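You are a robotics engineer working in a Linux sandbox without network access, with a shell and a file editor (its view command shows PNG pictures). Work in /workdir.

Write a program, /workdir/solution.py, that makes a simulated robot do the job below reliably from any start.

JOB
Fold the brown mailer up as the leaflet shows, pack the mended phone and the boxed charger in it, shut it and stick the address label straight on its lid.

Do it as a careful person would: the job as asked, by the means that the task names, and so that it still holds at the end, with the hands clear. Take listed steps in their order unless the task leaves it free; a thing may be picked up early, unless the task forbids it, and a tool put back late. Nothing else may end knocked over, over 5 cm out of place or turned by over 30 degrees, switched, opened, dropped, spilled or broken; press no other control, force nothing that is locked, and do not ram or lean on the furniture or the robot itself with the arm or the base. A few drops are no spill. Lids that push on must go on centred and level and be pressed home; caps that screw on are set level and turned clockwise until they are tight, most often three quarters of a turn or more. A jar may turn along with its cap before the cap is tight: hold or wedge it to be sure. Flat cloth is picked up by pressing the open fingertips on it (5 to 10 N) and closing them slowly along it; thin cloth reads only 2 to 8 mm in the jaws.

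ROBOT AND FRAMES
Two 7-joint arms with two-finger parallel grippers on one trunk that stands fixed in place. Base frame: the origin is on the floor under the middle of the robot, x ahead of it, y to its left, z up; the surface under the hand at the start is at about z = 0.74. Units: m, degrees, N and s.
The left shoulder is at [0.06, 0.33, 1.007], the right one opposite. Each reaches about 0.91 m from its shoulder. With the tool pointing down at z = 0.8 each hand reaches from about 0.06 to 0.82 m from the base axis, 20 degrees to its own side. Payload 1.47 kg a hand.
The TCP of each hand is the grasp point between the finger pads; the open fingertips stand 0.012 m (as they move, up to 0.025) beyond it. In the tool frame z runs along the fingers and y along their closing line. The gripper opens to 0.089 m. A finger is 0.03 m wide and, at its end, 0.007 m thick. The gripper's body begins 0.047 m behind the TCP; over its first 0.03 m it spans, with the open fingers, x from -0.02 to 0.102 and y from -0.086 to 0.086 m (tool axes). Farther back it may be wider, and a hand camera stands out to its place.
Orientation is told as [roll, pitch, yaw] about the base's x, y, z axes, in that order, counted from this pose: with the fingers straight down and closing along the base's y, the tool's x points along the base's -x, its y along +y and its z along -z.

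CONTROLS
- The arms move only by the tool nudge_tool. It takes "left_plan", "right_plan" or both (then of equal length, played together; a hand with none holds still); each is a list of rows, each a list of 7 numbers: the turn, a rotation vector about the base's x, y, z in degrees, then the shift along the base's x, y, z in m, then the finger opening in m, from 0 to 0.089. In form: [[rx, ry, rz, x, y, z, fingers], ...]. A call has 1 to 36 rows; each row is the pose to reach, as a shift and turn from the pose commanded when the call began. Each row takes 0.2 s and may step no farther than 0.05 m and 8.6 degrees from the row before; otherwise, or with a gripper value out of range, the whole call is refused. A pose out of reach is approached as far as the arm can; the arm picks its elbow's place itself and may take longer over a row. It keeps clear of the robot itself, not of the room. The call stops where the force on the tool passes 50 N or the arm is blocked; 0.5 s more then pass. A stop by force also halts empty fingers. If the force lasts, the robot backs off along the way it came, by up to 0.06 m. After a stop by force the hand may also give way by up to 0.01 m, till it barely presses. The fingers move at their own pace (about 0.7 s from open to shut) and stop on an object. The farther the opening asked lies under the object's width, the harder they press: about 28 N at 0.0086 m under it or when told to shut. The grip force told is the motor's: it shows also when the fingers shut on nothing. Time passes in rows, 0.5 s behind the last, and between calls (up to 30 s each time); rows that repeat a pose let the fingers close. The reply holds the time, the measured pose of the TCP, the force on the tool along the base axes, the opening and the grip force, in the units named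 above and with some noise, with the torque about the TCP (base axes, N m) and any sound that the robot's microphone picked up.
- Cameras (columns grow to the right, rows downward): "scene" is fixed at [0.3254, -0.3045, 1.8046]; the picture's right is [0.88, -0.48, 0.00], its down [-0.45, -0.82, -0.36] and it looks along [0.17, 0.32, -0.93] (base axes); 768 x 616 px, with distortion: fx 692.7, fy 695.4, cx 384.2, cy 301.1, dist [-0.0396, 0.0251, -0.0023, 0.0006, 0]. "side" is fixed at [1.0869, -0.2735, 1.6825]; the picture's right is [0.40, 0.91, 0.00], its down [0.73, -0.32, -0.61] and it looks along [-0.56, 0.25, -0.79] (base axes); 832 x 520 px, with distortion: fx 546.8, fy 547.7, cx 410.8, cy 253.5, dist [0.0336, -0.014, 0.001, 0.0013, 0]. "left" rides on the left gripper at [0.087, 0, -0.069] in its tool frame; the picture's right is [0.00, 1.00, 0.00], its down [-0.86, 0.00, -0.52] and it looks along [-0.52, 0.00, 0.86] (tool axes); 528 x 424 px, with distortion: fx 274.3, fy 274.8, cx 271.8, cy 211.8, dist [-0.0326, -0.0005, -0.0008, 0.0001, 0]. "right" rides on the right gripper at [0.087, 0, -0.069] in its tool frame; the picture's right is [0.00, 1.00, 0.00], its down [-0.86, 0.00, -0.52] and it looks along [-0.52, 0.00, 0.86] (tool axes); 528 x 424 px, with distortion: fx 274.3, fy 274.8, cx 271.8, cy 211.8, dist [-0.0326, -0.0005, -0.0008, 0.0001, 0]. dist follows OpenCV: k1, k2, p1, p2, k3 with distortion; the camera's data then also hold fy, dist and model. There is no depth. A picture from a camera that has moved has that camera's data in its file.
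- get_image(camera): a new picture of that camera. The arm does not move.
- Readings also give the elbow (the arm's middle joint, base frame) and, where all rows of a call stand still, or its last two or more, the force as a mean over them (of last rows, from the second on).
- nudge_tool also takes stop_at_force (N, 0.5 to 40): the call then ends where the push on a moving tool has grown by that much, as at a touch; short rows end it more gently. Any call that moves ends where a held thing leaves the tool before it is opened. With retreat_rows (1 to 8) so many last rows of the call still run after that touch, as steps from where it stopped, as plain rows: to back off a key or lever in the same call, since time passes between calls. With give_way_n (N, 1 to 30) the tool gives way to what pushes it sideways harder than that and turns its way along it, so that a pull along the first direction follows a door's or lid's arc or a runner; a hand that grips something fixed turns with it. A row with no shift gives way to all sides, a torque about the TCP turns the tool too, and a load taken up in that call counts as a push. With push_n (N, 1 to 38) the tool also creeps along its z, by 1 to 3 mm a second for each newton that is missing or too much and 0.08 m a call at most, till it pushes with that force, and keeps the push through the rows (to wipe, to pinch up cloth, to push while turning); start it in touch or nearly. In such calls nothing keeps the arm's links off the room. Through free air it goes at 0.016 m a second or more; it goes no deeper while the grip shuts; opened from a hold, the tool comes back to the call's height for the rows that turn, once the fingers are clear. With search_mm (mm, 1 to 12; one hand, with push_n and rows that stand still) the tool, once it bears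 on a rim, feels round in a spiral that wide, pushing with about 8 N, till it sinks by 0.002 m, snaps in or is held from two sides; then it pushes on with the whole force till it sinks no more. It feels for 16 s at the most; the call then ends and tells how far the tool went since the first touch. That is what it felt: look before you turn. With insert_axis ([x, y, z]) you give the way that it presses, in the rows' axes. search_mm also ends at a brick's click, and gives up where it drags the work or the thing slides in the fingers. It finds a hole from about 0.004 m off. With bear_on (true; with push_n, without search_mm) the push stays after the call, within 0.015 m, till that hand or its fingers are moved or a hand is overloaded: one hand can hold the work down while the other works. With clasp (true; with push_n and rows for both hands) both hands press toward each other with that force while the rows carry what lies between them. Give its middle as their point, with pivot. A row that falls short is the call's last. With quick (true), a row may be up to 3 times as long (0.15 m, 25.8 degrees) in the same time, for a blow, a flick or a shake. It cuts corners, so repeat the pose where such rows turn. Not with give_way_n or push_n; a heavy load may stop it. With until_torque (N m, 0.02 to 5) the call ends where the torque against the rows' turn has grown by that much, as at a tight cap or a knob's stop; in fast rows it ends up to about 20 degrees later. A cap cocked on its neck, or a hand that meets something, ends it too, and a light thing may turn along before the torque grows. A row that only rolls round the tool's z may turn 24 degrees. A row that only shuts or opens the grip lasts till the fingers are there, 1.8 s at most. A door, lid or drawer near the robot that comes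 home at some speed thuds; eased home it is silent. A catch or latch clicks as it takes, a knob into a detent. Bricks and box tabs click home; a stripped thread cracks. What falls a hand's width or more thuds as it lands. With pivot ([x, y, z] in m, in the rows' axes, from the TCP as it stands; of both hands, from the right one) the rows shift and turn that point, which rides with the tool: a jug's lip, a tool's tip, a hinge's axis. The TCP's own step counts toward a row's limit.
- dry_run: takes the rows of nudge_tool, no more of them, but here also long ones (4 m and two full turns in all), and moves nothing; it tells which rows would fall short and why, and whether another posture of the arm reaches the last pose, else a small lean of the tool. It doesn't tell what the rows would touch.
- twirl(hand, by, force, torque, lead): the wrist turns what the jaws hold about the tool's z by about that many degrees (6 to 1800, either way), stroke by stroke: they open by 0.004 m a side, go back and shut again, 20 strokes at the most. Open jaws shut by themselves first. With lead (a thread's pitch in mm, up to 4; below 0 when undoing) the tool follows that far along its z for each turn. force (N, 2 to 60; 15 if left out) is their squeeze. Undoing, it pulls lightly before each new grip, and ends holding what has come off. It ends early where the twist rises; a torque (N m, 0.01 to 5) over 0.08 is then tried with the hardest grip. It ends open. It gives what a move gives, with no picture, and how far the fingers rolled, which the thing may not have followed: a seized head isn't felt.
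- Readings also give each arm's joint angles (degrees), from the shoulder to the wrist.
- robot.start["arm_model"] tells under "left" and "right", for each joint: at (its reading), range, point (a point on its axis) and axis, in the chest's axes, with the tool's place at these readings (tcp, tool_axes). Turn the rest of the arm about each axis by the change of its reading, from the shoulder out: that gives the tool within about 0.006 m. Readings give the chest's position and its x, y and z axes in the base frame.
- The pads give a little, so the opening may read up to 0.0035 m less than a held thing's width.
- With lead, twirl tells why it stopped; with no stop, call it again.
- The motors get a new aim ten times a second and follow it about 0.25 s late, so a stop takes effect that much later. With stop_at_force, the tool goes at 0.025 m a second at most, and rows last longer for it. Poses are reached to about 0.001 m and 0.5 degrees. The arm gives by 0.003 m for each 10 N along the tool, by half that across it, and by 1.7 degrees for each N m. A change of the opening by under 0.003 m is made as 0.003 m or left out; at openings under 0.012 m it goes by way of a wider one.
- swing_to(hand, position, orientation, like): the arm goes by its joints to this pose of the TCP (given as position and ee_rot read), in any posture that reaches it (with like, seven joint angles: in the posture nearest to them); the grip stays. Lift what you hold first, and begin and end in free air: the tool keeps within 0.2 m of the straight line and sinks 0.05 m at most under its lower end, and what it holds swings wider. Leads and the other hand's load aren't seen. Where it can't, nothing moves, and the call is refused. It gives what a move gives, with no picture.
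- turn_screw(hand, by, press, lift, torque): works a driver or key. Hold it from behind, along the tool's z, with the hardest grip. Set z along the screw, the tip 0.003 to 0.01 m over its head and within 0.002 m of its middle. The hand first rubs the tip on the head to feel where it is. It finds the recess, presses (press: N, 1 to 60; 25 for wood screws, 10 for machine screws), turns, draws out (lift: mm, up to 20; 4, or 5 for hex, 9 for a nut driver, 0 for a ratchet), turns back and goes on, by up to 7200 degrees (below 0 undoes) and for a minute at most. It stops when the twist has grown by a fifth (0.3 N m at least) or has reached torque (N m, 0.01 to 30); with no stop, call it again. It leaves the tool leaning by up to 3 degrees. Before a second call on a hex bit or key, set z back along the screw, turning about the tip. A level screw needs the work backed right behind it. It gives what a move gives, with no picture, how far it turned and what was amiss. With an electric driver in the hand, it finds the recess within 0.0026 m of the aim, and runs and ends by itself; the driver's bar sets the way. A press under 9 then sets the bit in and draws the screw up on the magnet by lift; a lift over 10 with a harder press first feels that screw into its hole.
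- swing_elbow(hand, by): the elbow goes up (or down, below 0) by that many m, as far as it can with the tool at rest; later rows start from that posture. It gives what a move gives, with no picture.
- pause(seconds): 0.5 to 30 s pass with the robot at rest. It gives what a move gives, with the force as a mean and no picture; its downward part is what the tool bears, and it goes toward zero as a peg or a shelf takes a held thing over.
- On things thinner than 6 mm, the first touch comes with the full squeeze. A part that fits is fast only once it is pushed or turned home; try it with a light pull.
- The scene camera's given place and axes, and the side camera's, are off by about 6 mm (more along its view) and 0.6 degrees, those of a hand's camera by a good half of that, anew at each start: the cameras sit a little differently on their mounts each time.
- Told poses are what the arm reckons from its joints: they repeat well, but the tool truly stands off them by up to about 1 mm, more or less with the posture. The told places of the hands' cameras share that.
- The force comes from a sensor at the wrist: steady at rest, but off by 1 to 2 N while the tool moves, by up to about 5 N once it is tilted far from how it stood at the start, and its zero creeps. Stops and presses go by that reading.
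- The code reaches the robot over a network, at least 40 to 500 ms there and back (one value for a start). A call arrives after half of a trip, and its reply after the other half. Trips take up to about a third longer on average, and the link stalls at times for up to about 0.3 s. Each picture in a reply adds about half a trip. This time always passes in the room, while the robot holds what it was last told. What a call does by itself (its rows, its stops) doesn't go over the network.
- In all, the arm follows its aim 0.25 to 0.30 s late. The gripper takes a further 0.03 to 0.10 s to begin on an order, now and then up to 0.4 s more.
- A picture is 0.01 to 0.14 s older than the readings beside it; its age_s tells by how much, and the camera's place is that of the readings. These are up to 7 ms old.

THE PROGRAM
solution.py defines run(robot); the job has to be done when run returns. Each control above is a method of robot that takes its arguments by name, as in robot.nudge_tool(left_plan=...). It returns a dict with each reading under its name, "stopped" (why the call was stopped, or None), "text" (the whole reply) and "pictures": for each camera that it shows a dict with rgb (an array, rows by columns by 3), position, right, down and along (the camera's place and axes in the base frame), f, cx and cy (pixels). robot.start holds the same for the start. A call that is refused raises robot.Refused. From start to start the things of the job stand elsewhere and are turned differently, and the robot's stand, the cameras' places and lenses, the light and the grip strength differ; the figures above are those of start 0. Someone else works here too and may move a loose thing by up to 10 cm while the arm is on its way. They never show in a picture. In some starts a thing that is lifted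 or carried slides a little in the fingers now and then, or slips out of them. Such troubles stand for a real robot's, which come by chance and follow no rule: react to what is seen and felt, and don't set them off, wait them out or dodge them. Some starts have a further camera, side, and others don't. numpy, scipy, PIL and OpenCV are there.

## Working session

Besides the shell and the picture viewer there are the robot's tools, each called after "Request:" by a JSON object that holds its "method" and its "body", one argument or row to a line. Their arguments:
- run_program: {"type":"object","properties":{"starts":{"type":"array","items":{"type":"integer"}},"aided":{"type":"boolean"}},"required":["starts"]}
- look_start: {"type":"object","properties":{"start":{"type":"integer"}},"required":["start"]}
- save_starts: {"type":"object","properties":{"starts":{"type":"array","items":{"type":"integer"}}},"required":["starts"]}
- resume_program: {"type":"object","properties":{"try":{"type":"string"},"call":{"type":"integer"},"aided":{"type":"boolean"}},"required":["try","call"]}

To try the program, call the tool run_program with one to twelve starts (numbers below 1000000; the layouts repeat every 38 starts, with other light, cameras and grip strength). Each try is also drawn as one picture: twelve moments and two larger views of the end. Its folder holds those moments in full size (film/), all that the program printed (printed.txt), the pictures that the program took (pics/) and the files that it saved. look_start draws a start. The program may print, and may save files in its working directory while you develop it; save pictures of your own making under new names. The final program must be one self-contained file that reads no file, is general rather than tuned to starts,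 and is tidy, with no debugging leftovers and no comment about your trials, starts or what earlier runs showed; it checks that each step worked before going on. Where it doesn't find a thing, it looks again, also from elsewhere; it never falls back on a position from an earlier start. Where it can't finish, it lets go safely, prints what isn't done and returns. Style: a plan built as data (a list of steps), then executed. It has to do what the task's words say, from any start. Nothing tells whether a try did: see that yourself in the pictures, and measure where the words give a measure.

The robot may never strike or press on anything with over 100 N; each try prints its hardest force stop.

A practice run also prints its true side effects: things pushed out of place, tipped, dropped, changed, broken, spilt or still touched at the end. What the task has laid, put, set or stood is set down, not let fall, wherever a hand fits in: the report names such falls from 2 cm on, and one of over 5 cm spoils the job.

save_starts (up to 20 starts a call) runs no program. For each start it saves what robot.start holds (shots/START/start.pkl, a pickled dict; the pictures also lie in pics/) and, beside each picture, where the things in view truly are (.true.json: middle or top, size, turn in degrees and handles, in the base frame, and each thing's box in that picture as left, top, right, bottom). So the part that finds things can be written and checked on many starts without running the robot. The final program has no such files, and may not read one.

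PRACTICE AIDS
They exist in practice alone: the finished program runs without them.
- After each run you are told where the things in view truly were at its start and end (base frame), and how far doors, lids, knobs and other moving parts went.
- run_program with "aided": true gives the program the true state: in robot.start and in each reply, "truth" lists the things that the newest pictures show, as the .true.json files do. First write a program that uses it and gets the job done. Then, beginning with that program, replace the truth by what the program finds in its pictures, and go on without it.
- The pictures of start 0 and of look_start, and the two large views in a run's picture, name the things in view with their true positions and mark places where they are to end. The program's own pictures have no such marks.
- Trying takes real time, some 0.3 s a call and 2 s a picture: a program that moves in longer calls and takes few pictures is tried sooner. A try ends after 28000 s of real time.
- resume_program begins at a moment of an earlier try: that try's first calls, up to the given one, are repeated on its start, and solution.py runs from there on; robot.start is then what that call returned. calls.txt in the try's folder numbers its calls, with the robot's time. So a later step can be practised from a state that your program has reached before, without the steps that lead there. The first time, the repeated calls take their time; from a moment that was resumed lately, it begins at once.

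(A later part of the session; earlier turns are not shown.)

```bash
cd /workdir; for s in 1 12; do echo == $s; grep -v "^==" runs/083_start$s/log.txt | sed -n '6,200p' | sed 's/\[[a-z_/]*\/\([a-z_]*\)\]/[\1]/; s/ track//; s/ [lr]be=-1[0-9]//g' | cut -c1-185 | head -58; tail -1 runs/083_start$s/log.txt; done
```

```text
== 1
  5    28s [drag_blank] 581.0 -116.4 48.7 t0   | l 114 99 190 F0.1 -0.2 0.1 o0.0 | r -114 -98 188 F-0.5 0.5 -0.8 o9.4
  6    32s [drag_blank] 581.0 -116.4 48.7 t0   | l 66 91 45 F0.0 -0.4 0.0 o0.0 | r -16 -91 45 F-0.1 0.3 -0.1 o0.0
  7    47s [drag_blank] 495.8 -85.8 21.1 t0   | l 61 89 44 F-0.4 0.0 -0.1 o0.0 | r -36 -85 43 F-0.2 0.1 0.0 o0.0
  8    51s [drag_blank] 495.7 -85.9 21.1 t0   | l 42 98 45 F0.0 0.0 0.1 o0.0 | r 7 -99 46 F-0.3 0.2 0.1 o0.0
  9    61s [drag_blank] 471.2 -69.6 5.4 t0   | l 43 98 43 F-0.1 0.1 0.4 o0.0 | r -0 -97 42 F-0.1 0.1 -0.2 o0.0
 10    70s [drag_blank] 464.1 -66.4 1.8 t0   | l 29 100 42 F-0.1 -0.2 -0.1 o0.0 | r 18 -99 41 F0.2 0.0 -0.2 o0.0
 11    78s [drag_blank] 463.1 -66.0 1.2 t0   | l 27 100 41 F-0.2 0.2 0.4 o0.0 | r 22 -100 41 F-0.1 0.4 -0.3 o0.0
 12    86s [drag_blank] 462.4 -65.7 0.9 t0   | l 25 100 41 F-0.3 -0.2 0.1 o0.0 | r 23 -99 41 F0.0 0.2 -0.3 o0.0
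 13    96s [crease_back_wall] 463.6 -65.2 1.0 t0   | l -136 44 19 F0.0 0.9 1.1 o0.0 | r 94 -49 4 F-6.8 -2.0 19.8 o51.5
   note[move]: ['stopped in row 3 (right hand): the held thing left the tool; the commanded pose is now the measured one']
 14   119s [] 465.6 -61.1 -1.0 t0 B=34  | l -80 44 104 F0.0 0.5 0.7 o0.0 | r 41 -170 190 F0.1 0.3 0.2 o0.0
 15   133s [stand_back_wall] 466.6 -63.0 -1.0 t0 B=34  | l -30 -21 9 F-4.8 6.7 21.8 o0.0 | r 150 -104 200 F-0.1 0.5 0.2 o0.0
 16   157s [] 466.3 -63.1 -1.0 t0 B=81  | l -71 20 130 F0.4 0.8 1.4 o0.0 | r -8 -213 183 F0.1 0.8 0.4 o0.0
 17   172s [take_base] 466.3 -63.1 -1.0 t0 B=81  | l -136 44 30 F-0.2 0.2 0.3 o0.0 | r -9 -200 200 F0.0 0.3 0.0 o0.0
 18   179s [take_base] 467.2 -62.9 -1.0 t0 B=78  | l -136 44 30 F0.0 0.9 0.8 o0.0 | r 17 -49 2 F-7.3 -2.6 20.2 o46.0
 19   196s [] 471.4 -61.8 -2.2 t0 F=76 B=78  | l -34 229 200 F-0.6 -0.3 0.3 o0.0 | r 19 -49 2 F-2.0 -0.9 20.5 o45.6
   note[move]: ['stopped in row 4 (right hand): the held thing left the tool; the commanded pose is now the measured one']
 20   205s [slide_tray] 419.6 -52.7 -4.0 t0 F=76 B=74  | l 28 227 200 F-0.3 -0.4 0.1 o0.0 | r 13 -49 2 F1.8 -0.1 9.2 o44.5
 21   208s [slide_tray] 413.0 -55.0 -3.0 t0 F=76 B=74  | l 29 227 200 F-0.3 -0.5 0.2 o0.0 | r 4 -56 2 F2.4 1.4 7.1 o44.5
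 22   211s [slide_tray] 411.7 -56.7 -3.0 t0 F=76 B=74  | l 29 227 200 F-0.3 -0.5 0.2 o0.0 | r 3 -60 3 F1.5 2.9 8.1 o44.9
 23   214s [slide_tray] 410.6 -57.9 -2.0 t0 F=76 B=74  | l 29 227 200 F-0.3 -0.4 0.1 o0.0 | r 2 -63 2 F1.2 3.3 8.4 o44.9
 24   216s [slide_tray] 409.8 -59.4 -2.0 t0 F=76 B=74  | l 29 227 200 F-0.2 -0.6 0.2 o0.0 | r 2 -65 2 F0.7 3.8 9.8 o44.9
 25   220s [slide_tray] 409.8 -59.4 -2.0 t0 F=76 B=74  | l 19 227 200 F-0.3 -0.6 0.1 o0.0 | r 2 -66 2 F-1.6 1.6 14.0 o45.2
 26   234s [] 409.8 -59.6 -1.8 t0 F=68 B=74 lfe=84  | l -16 159 68 F0.5 0.0 -0.1 o0.0 | r 2 -66 2 F-1.3 1.4 14.0 o45.2
 27   238s [slide_tray] 409.8 -59.6 -1.8 t0 F=68 B=74 lfe=84  | l -9 160 68 F0.7 -0.2 0.3 o0.0 | r 2 -65 3 F0.7 3.7 8.4 o44.9
 28   241s [slide_tray] 409.2 -60.0 -1.2 t0 F=68 B=74 lfe=84  | l -9 160 68 F0.7 -0.3 0.4 o0.0 | r 2 -67 2 F0.3 3.5 8.7 o44.9
 29   243s [slide_tray] 409.2 -60.4 -1.3 t0 F=68 B=74 lfe=84  | l -9 160 68 F0.7 -0.2 0.3 o0.0 | r 2 -67 2 F0.3 3.0 8.7 o44.9
 30   246s [slide_tray] 409.2 -60.4 -1.3 t0 F=68 B=74 lfe=84  | l -9 160 68 F0.7 -0.2 0.3 o0.0 | r 3 -66 2 F-0.5 1.8 9.4 o44.5
 31   248s [slide_tray] 408.8 -60.6 -1.3 t0 F=68 B=74 lfe=84  | l -9 160 68 F0.7 -0.2 0.3 o0.0 | r 2 -66 2 F0.4 1.5 9.2 o44.5
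 32   251s [slide_tray] 409.0 -60.8 -1.2 t0 F=68 B=74 lfe=84  | l -14 160 68 F0.7 -0.2 0.3 o0.0 | r 3 -66 2 F-2.2 1.0 14.2 o45.2
 33   262s [] 408.8 -60.8 -1.2 t0 F=69 B=71 lbe=78  | l 11 158 68 F0.6 -0.1 0.0 o0.0 | r 3 -65 2 F-2.0 0.3 14.8 o45.2
 34   280s [] 411.3 -63.2 -2.0 t0 F=69 B=71 lfe=84  | l -71 144 141 F-0.4 0.1 1.0 o0.0 | r 5 -67 2 F0.7 -1.8 13.8 o45.2
   note[move]: ['stopped in row 3 (right hand): the held thing left the tool; the commanded pose is now the measured one']
 35   292s [take_base] 410.7 -63.3 -1.5 t0 lfe=84 lo=37  | l -10 200 200 F0.0 -0.2 -0.3 o0.0 | r -15 -200 180 F-0.3 0.6 -0.1 o0.0
 36   299s [take_base] 411.2 -64.0 -1.9 t0 F=69 B=71 lfe=84 lbe=78 lo=37  | l 1 34 2 F-4.5 4.6 20.0 o45.6 | r -16 -200 180 F0.0 0.5 0.1 o0.0
   note[move]: ['stopped in row 4 (left hand): the held thing left the tool; the commanded pose is now the measured one']
 37   308s [slide_tray] 413.4 -36.1 -2.0 t0 F=69 B=71 lfe=68 lbe=78 lo=33  | l 2 37 3 F-0.5 -4.6 8.9 o44.5 | r -19 -257 180 F-0.1 0.2 0.1 o0.0
 38   312s [slide_tray] 409.6 -15.6 -1.0 t0 F=69 B=70 lfe=50 lbe=78 lo=10  | l -5 71 3 F0.3 -4.3 9.2 o44.9 | r -19 -257 180 F-0.1 0.3 0.1 o0.0
 39   315s [slide_tray] 409.6 -15.6 -1.0 t0 F=69 B=70 lfe=50 lbe=78 lo=6  | l -8 81 3 F-1.0 -3.4 13.5 o44.9 | r -16 -248 180 F-0.1 0.3 0.1 o0.0
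 40   327s [] 409.4 -15.0 -1.4 t0 F=68 B=70 lfe=51 rfe=84 lbe=78 lo=4  | l -8 81 3 F-0.1 -3.1 13.2 o44.9 | r -16 -158 68 F-0.1 -0.1 -0.7 o0.0
 41   331s [slide_tray] 407.4 -8.4 -0.4 t0 F=67 B=70 lfe=47 rfe=84 lbe=78  | l -10 83 3 F1.1 -3.1 8.3 o44.5 | r -17 -169 68 F-0.1 0.1 -0.5 o0.0
 42   335s [slide_tray] 407.4 -8.4 -0.4 t0 F=67 B=70 lfe=47 rfe=84 lbe=78  | l -9 86 2 F-0.6 -3.1 14.0 o44.9 | r -16 -165 68 F-0.1 0.1 -0.7 o0.0
 43   345s [] 407.1 -7.9 -0.7 t0 F=68 lfe=47 lbe=78 rbe=78  | l -9 86 2 F-0.4 -2.3 14.8 o44.9 | r 10 -159 67 F0.0 0.1 -0.6 o0.0
 44   362s [] 414.4 -5.3 4.0 t0 F=68 B=72 lfe=50 rfe=84 lbe=78 rbe=78  | l -8 88 2 F1.5 1.9 14.7 o45.2 | r -70 -144 140 F0.2 0.0 -0.2 o0.0
   note[move]: ['stopped in row 3 (left hand): the held thing left the tool; the commanded pose is now the measured one']
 45   374s [take_ears] 408.8 -1.9 6.0 t0 F=68 lfe=65 rfe=84 rbe=78  | l -10 200 200 F0.2 -0.3 0.2 o0.0 | r -89 -140 140 F-0.1 0.1 0.2 o0.0
 46   386s [take_ears] 415.9 -2.5 4.0 t0 F=76 B=81 lfe=67 rfe=84 lbe=78 rbe=78 lo=2  | l -5 82 3 F-2.4 2.6 12.4 o15.2 | r -89 -141 140 F-0.1 0.1 0.4 o0.0
 47   400s note first push [_note] 418.0 -3.8 3.7 t1 F=76 B=80 lfe=67 rfe=84 lbe=78 rbe=85 lo=2  | l -12 81 3 F-4.3 4.0 26.0 o15.6 | r 8 -88 39 F0.7 -3.1 2.0 o18.3
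 48   405s note squeezed [_note] 420.6 -3.2 5.2 t0 F=76 B=82 lfe=67 rfe=84 lbe=78 rbe=78 lo=2  | l -12 81 3 F-3.3 4.4 25.0 o15.6 | r 6 -82 61 F0.1 0.3 0.2 o51.5
 49   408s note dragged [_note] 420.6 -3.2 5.2 t0 F=76 B=80 lfe=67 rfe=84 lbe=78 rbe=83 lo=2  | l -12 80 3 F-3.2 4.3 24.8 o15.6 | r 12 -74 32 F2.6 -3.1 11.1 o50.7
 50   417s note second push [_note] 419.6 -4.0 4.6 t1 F=75 B=82 lfe=67 rfe=82 lbe=78 rbe=86  | l -11 80 3 F-3.5 3.2 25.0 o15.6 | r 7 -88 39 F1.2 -3.6 3.2 o18.3
 51   423s note lock [_note] 420.0 -4.2 4.2 t0 F=74 B=88 lfe=67 rfe=75 lbe=78 rbe=78  | l -11 80 3 F-3.0 2.5 26.0 o15.6 | r -16 -128 6 F-1.1 1.8 6.0 o89.7
 52   425s note lock [_note] 420.0 -4.8 4.2 t0 F=74 B=88 lfe=67 rfe=75 lbe=78 rbe=78  | l -11 80 3 F-2.9 2.2 25.8 o15.6 | r -15 -127 4 F-2.1 2.2 12.5 o90.1
 53   426s note lock [_note] 420.0 -5.0 4.3 t0 F=74 B=87 lfe=67 rfe=75 lbe=78 rbe=78  | l -11 80 3 F-2.8 2.1 25.7 o15.6 | r -14 -125 2 F-3.8 3.5 17.9 o89.7
 54   428s note lock [_note] 420.0 -5.0 4.3 t0 F=75 B=86 lfe=67 rfe=76 lbe=78 rbe=78  | l -11 80 3 F-2.8 1.9 25.5 o15.6 | r -12 -124 1 F-2.5 3.2 23.2 o89.3
 55   433s [] 420.1 -5.0 4.0 t0 F=75 B=82 lfe=67 rfe=74 lbe=78 lo=2  | l -11 79 3 F-3.0 1.8 25.6 o15.6 | r -20 -180 180 F0.0 0.4 0.1 o88.9
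 56   438s [take_side_wall] 416.4 -2.0 5.0 t0 lfe=68 rfe=74 rbe=78  | l -25 203 187 F-0.2 -0.5 0.2 o0.0 | r -9 -170 170 F0.1 0.5 0.3 o39.8
   AMISS the side wall is not between the fingers
real 1691.1272673606873
== 12
  5    30s [drag_blank] 586.0 -29.0 4.3 t0   | l 11 150 190 F0.0 -0.1 0.3 o0.0 | r -12 -150 190 F0.4 0.0 0.0 o0.0
  6    33s [drag_blank] 586.2 -29.2 4.2 t0   | l 29 100 45 F0.0 -0.3 0.3 o0.0 | r 21 -100 45 F-0.2 0.3 0.3 o0.0
  7    45s [drag_blank] 566.6 -106.7 0.9 t0   | l 26 92 44 F-0.1 0.0 0.1 o0.0 | r 17 -108 46 F-0.3 0.1 0.0 o0.0
  8    54s [drag_blank] 563.4 -108.6 0.4 t0   | l 25 100 41 F0.0 -0.1 0.1 o0.0 | r 23 -101 43 F0.4 -0.3 -0.2 o0.0
  9    62s [drag_blank] 562.4 -109.3 0.3 t0   | l 25 100 41 F0.0 -0.2 -0.1 o0.0 | r 24 -100 44 F0.5 -0.1 0.1 o0.0
 10    74s [crease_back_wall] 565.5 -108.9 0.0 t0   | l -136 44 20 F0.4 -0.5 -1.1 o0.0 | r 96 -48 8 F-6.2 -1.9 19.7 o52.0
   note[move]: ['stopped in row 3 (right hand): the held thing left the tool; the commanded pose is now the measured one']
 11    99s [] 566.2 -105.3 -2.0 t0 B=36  | l -79 43 104 F0.5 -0.5 -1.0 o0.0 | r 41 -170 190 F0.1 0.2 0.4 o0.0
 12   114s [stand_back_wall] 567.6 -107.2 -1.6 t0 B=35  | l -28 -22 9 F-4.9 6.8 22.9 o0.0 | r 149 -104 201 F0.2 0.0 0.2 o0.0
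 13   139s [] 566.2 -105.1 -2.0 t0 B=81  | l -71 20 130 F0.6 -0.4 -1.2 o0.0 | r -9 -211 179 F0.0 0.1 0.3 o0.0
 14   154s [take_base] 566.2 -105.1 -2.0 t0 B=81  | l -136 43 30 F0.5 -0.3 -1.0 o0.0 | r -10 -200 200 F0.1 -0.1 -0.2 o0.0
 15   161s [take_base] 567.3 -104.9 -2.0 t0 B=78  | l -136 43 30 F0.6 -0.5 -1.1 o0.0 | r 18 -48 5 F-6.9 -1.6 19.9 o46.4
 16   179s [] 572.2 -104.2 -3.0 t0 F=77 B=78  | l -38 229 200 F-0.1 0.1 0.0 o0.0 | r 21 -49 5 F-1.3 -0.8 19.5 o46.0
   note[move]: ['stopped in row 8 (right hand): the held thing left the tool; the commanded pose is now the measured one']
 17   188s [slide_tray] 525.0 -99.3 -5.0 t0 F=76 B=76  | l 28 230 200 F-0.1 -0.2 0.1 o0.0 | r 13 -50 5 F3.9 0.1 8.8 o41.3
 18   192s [slide_tray] 513.5 -102.0 -3.0 t0 F=76 B=76  | l 29 230 200 F-0.2 0.0 0.0 o0.0 | r 1 -56 5 F3.1 1.0 8.3 o41.3
 19   195s [slide_tray] 510.6 -102.9 -2.0 t0 F=76 B=75  | l 29 230 200 F-0.1 0.0 0.1 o0.0 | r -2 -58 5 F2.7 1.8 8.8 o41.5
 20   198s [slide_tray] 509.6 -103.7 -2.0 t0 F=76 B=75  | l 29 230 200 F-0.2 0.0 0.1 o0.0 | r -3 -60 5 F0.9 2.7 9.5 o41.5
 21   202s [slide_tray] 508.4 -104.7 -1.0 t0 F=76 B=75  | l 29 230 200 F-0.2 0.0 0.0 o0.0 | r -3 -62 5 F1.3 2.9 8.0 o41.5
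 22   205s [slide_tray] 508.4 -104.7 -1.0 t0 F=76 B=75  | l 25 230 200 F-0.1 0.0 0.1 o0.0 | r -3 -62 5 F-1.7 1.1 13.2 o42.0
 23   220s [] 508.8 -105.0 -1.2 t0 F=68 B=75 lfe=86  | l -17 159 68 F0.3 0.4 -0.8 o0.0 | r -3 -62 5 F-1.3 0.7 14.7 o42.0
 24   225s [slide_tray] 508.8 -105.0 -1.2 t0 F=68 B=75 lfe=86  | l -13 159 68 F-0.1 0.3 -0.5 o0.0 | r -3 -62 5 F-0.8 1.7 11.0 o41.5
 25   228s [slide_tray] 508.8 -105.0 -1.2 t0 F=68 B=75 lfe=86  | l -13 159 68 F-0.1 0.4 -0.5 o0.0 | r -3 -62 5 F0.1 2.5 8.8 o41.5
 26   230s [slide_tray] 508.6 -105.0 -1.0 t0 F=68 B=75 lfe=86  | l -13 159 68 F-0.1 0.5 -0.6 o0.0 | r -3 -63 5 F-0.3 2.5 8.8 o41.5
 27   234s [slide_tray] 508.6 -105.0 -1.0 t0 F=68 B=75 lfe=86  | l -17 159 68 F-0.1 0.4 -0.5 o0.0 | r -2 -63 5 F-3.9 0.4 14.3 o42.0
 28   245s [] 508.6 -105.2 -1.0 t0 F=69 B=72 lbe=78  | l 11 159 68 F-0.1 0.5 -0.2 o0.0 | r -2 -63 5 F-2.5 0.8 14.1 o42.0
 29   263s [] 510.8 -106.7 -2.0 t0 F=69 B=72 lfe=86  | l -71 145 141 F0.4 0.0 -0.8 o0.0 | r -0 -64 5 F-0.8 -0.2 14.3 o42.0
   note[move]: ['stopped in row 3 (right hand): the held thing left the tool; the commanded pose is now the measured one']
 30   275s [take_base] 510.0 -107.0 -1.8 t0 lfe=86 lo=38  | l -9 200 200 F-0.7 0.0 0.3 o0.0 | r -15 -200 180 F-0.5 -0.1 0.1 o0.0
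 31   282s [take_base] 511.7 -108.3 -2.0 t0 F=69 B=72 lfe=86 lbe=78 lo=37  | l 2 34 3 F-5.6 3.8 19.5 o45.6 | r -15 -199 181 F-0.3 -0.4 0.4 o0.0
   note[move]: ['stopped in row 8 (left hand): the held thing left the tool; the commanded pose is now the measured one']
 32   292s [slide_tray] 512.4 -80.3 -2.0 t0 F=69 B=72 lfe=67 lbe=78 lo=33  | l 1 38 3 F-0.7 -2.3 7.7 o44.9 | r -19 -255 180 F-0.3 -0.4 0.0 o0.0
 33   296s [slide_tray] 508.8 -61.1 -1.0 t0 F=68 B=71 lfe=51 lbe=78 lo=10  | l -6 72 3 F0.3 -2.6 7.9 o44.9 | r -19 -256 180 F-0.4 -0.3 -0.1 o0.0
 34   300s [slide_tray] 508.8 -61.1 -1.0 t0 F=68 B=71 lfe=51 lbe=78  | l -8 81 2 F-1.3 -2.0 13.3 o45.1 | r -16 -245 180 F-0.3 -0.4 0.0 o0.0
 35   312s [] 510.4 -60.0 -0.2 t0 F=67 B=71 lfe=54 rfe=90 lbe=78  | l -7 82 2 F-0.6 -0.9 13.4 o45.1 | r -16 -159 68 F0.2 -0.2 0.2 o0.0
 36   323s [] 510.2 -59.6 -0.6 t0 F=67 B=71 lfe=54 lbe=78 rbe=80  | l -8 81 2 F-0.9 -0.4 13.8 o45.1 | r 11 -159 68 F-0.6 -0.2 -0.4 o0.0
 37   342s [] 517.9 -56.8 4.0 t0 F=66 B=71 lfe=57 rfe=90 lbe=78 rbe=80  | l -7 85 1 F0.3 3.4 13.4 o46.0 | r -71 -144 140 F-0.1 -0.3 0.0 o0.0
   note[move]: ['stopped in row 3 (left hand): the held thing left the tool; the commanded pose is now the measured one']
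 38   353s [take_ears] 514.2 -54.3 6.0 t0 F=66 lfe=67 rfe=90 rbe=80  | l -10 200 200 F-0.6 0.3 0.4 o0.0 | r -90 -140 140 F-0.2 -0.3 0.3 o0.0
 39   367s [take_ears] 516.5 -59.2 5.0 t0 F=92 B=89 lid=-4 lfe=79 rfe=90 lbe=92 lo=7  | l 1 80 41 F-4.9 5.5 25.1 o18.0 | r -92 -140 141 F-0.2 -0.3 0.4 o0.0
 40   382s note first push [_note] 516.9 -60.1 4.9 t0 B=90 lfe=79 rfe=90 lbe=92 rbe=88 lo=7  | l -2 85 40 F-4.2 4.2 26.0 o18.4 | r 6 -86 38 F0.2 -1.7 0.6 o18.0
 41   388s note squeezed [_note] 517.1 -60.1 5.0 t0 F=92 lfe=79 rfe=90 lbe=92 rbe=80 lo=7  | l -1 84 40 F-4.0 3.8 25.9 o18.4 | r 7 -83 60 F0.0 0.2 -0.1 o51.6
 42   390s note dragged [_note] 517.2 -60.1 4.9 t0 B=90 lfe=79 rfe=90 lbe=92 rbe=84 lo=7  | l -1 84 40 F-3.5 3.5 25.4 o18.4 | r 8 -74 27 F0.5 -1.6 3.9 o53.6
 43   400s note second push [_note] 517.7 -60.8 4.7 t0 B=90 lfe=78 rfe=90 lbe=92 rbe=88 lo=7  | l -1 84 40 F-3.5 3.8 25.4 o18.4 | r 6 -85 38 F0.1 -2.2 -0.3 o18.7
 44   407s note lock [_note] 517.8 -60.9 4.9 t0 F=91 lfe=79 rfe=86 lbe=92 rbe=80 lo=9  | l -2 84 40 F-3.8 3.0 25.2 o18.7 | r -15 -128 8 F-1.6 1.0 9.0 o90.0
 45   409s note lock [_note] 518.1 -60.9 4.9 t0 F=91 lfe=79 rfe=86 lbe=92 rbe=80 lo=9  | l -2 84 40 F-3.5 2.8 25.3 o18.7 | r -14 -126 6 F-3.6 2.7 15.2 o89.5
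 46   410s note lock [_note] 518.1 -60.9 4.9 t0 F=91 lfe=79 rfe=86 lbe=92 rbe=80 lo=9  | l -2 84 40 F-3.2 2.6 24.8 o18.7 | r -13 -124 4 F-4.7 4.8 19.9 o89.2
 47   412s note lock [_note] 518.1 -60.9 4.9 t0 F=92 lfe=78 rfe=87 lbe=92 rbe=80 lo=7  | l -2 84 40 F-2.6 2.5 24.4 o18.7 | r -12 -124 4 F-7.9 3.3 26.7 o88.8
 48   417s [] 518.3 -61.0 5.0 t0 F=92 B=90 lid=-4 lfe=78 lbe=92 lo=8  | l -2 84 40 F-4.1 3.1 25.2 o18.7 | r -20 -180 180 F0.1 0.2 -0.5 o88.8
 49   423s [take_side_wall] 517.1 -60.1 6.0 t0 lfe=73 rfe=86 rbe=80  | l -26 203 184 F-0.5 0.4 0.4 o0.0 | r -10 -170 170 F0.0 -0.4 0.3 o39.6
   AMISS the side wall is not between the fingers
 50   440s [take_side_wall] 516.9 -58.8 7.0 t0 F=77 B=81 lid=-9 rfe=86 rbe=80  | l -19 203 242 F-0.5 1.0 0.7 o13.9 | r -10 -170 170 F-0.2 0.0 0.4 o40.4
   AMISS the side wall is not between the fingers
 51   454s [take_side_wall] 517.8 -57.7 8.0 t0 F=77 B=73 lid=-9 rfe=89 rbe=79  | l -15 202 242 F-0.6 0.8 0.5 o13.9 | r -10 -170 170 F-0.2 -0.3 0.3 o39.6
   AMISS the side wall is not between the fingers
real 1563.3225762844086
real 1563.3225762844086
```

```bash
cd /workdir; ls; ls src dev; wc -l src/*
```

```text
dev
pics
runs
shots
solution.py
src
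start0
dev:
am.py
base.py
e1.py
e10.py
e2.py
e3.py
e3b.py
e4.py
e5.py
e6.py
e7.py
e8.py
e9.py
edge0.py
edges.json
fake.py
fake2.py
geo.py
kin.py
labik.py
lay.py
leaf.png
lib.py
m.png
mk
mm.py
mo.py
mont.py
o.py
o2.py
s1.py
s2.py
s3.py
summ.py
t1.py
t2.py
x.py
x069.py

src:
a_base.py
b_sight.py
c_steps.py
h_truth.py
mk
  310 src/a_base.py
    9 src/b_sight.py
  737 src/c_steps.py
   91 src/h_truth.py
    2 src/mk
 1149 total
```

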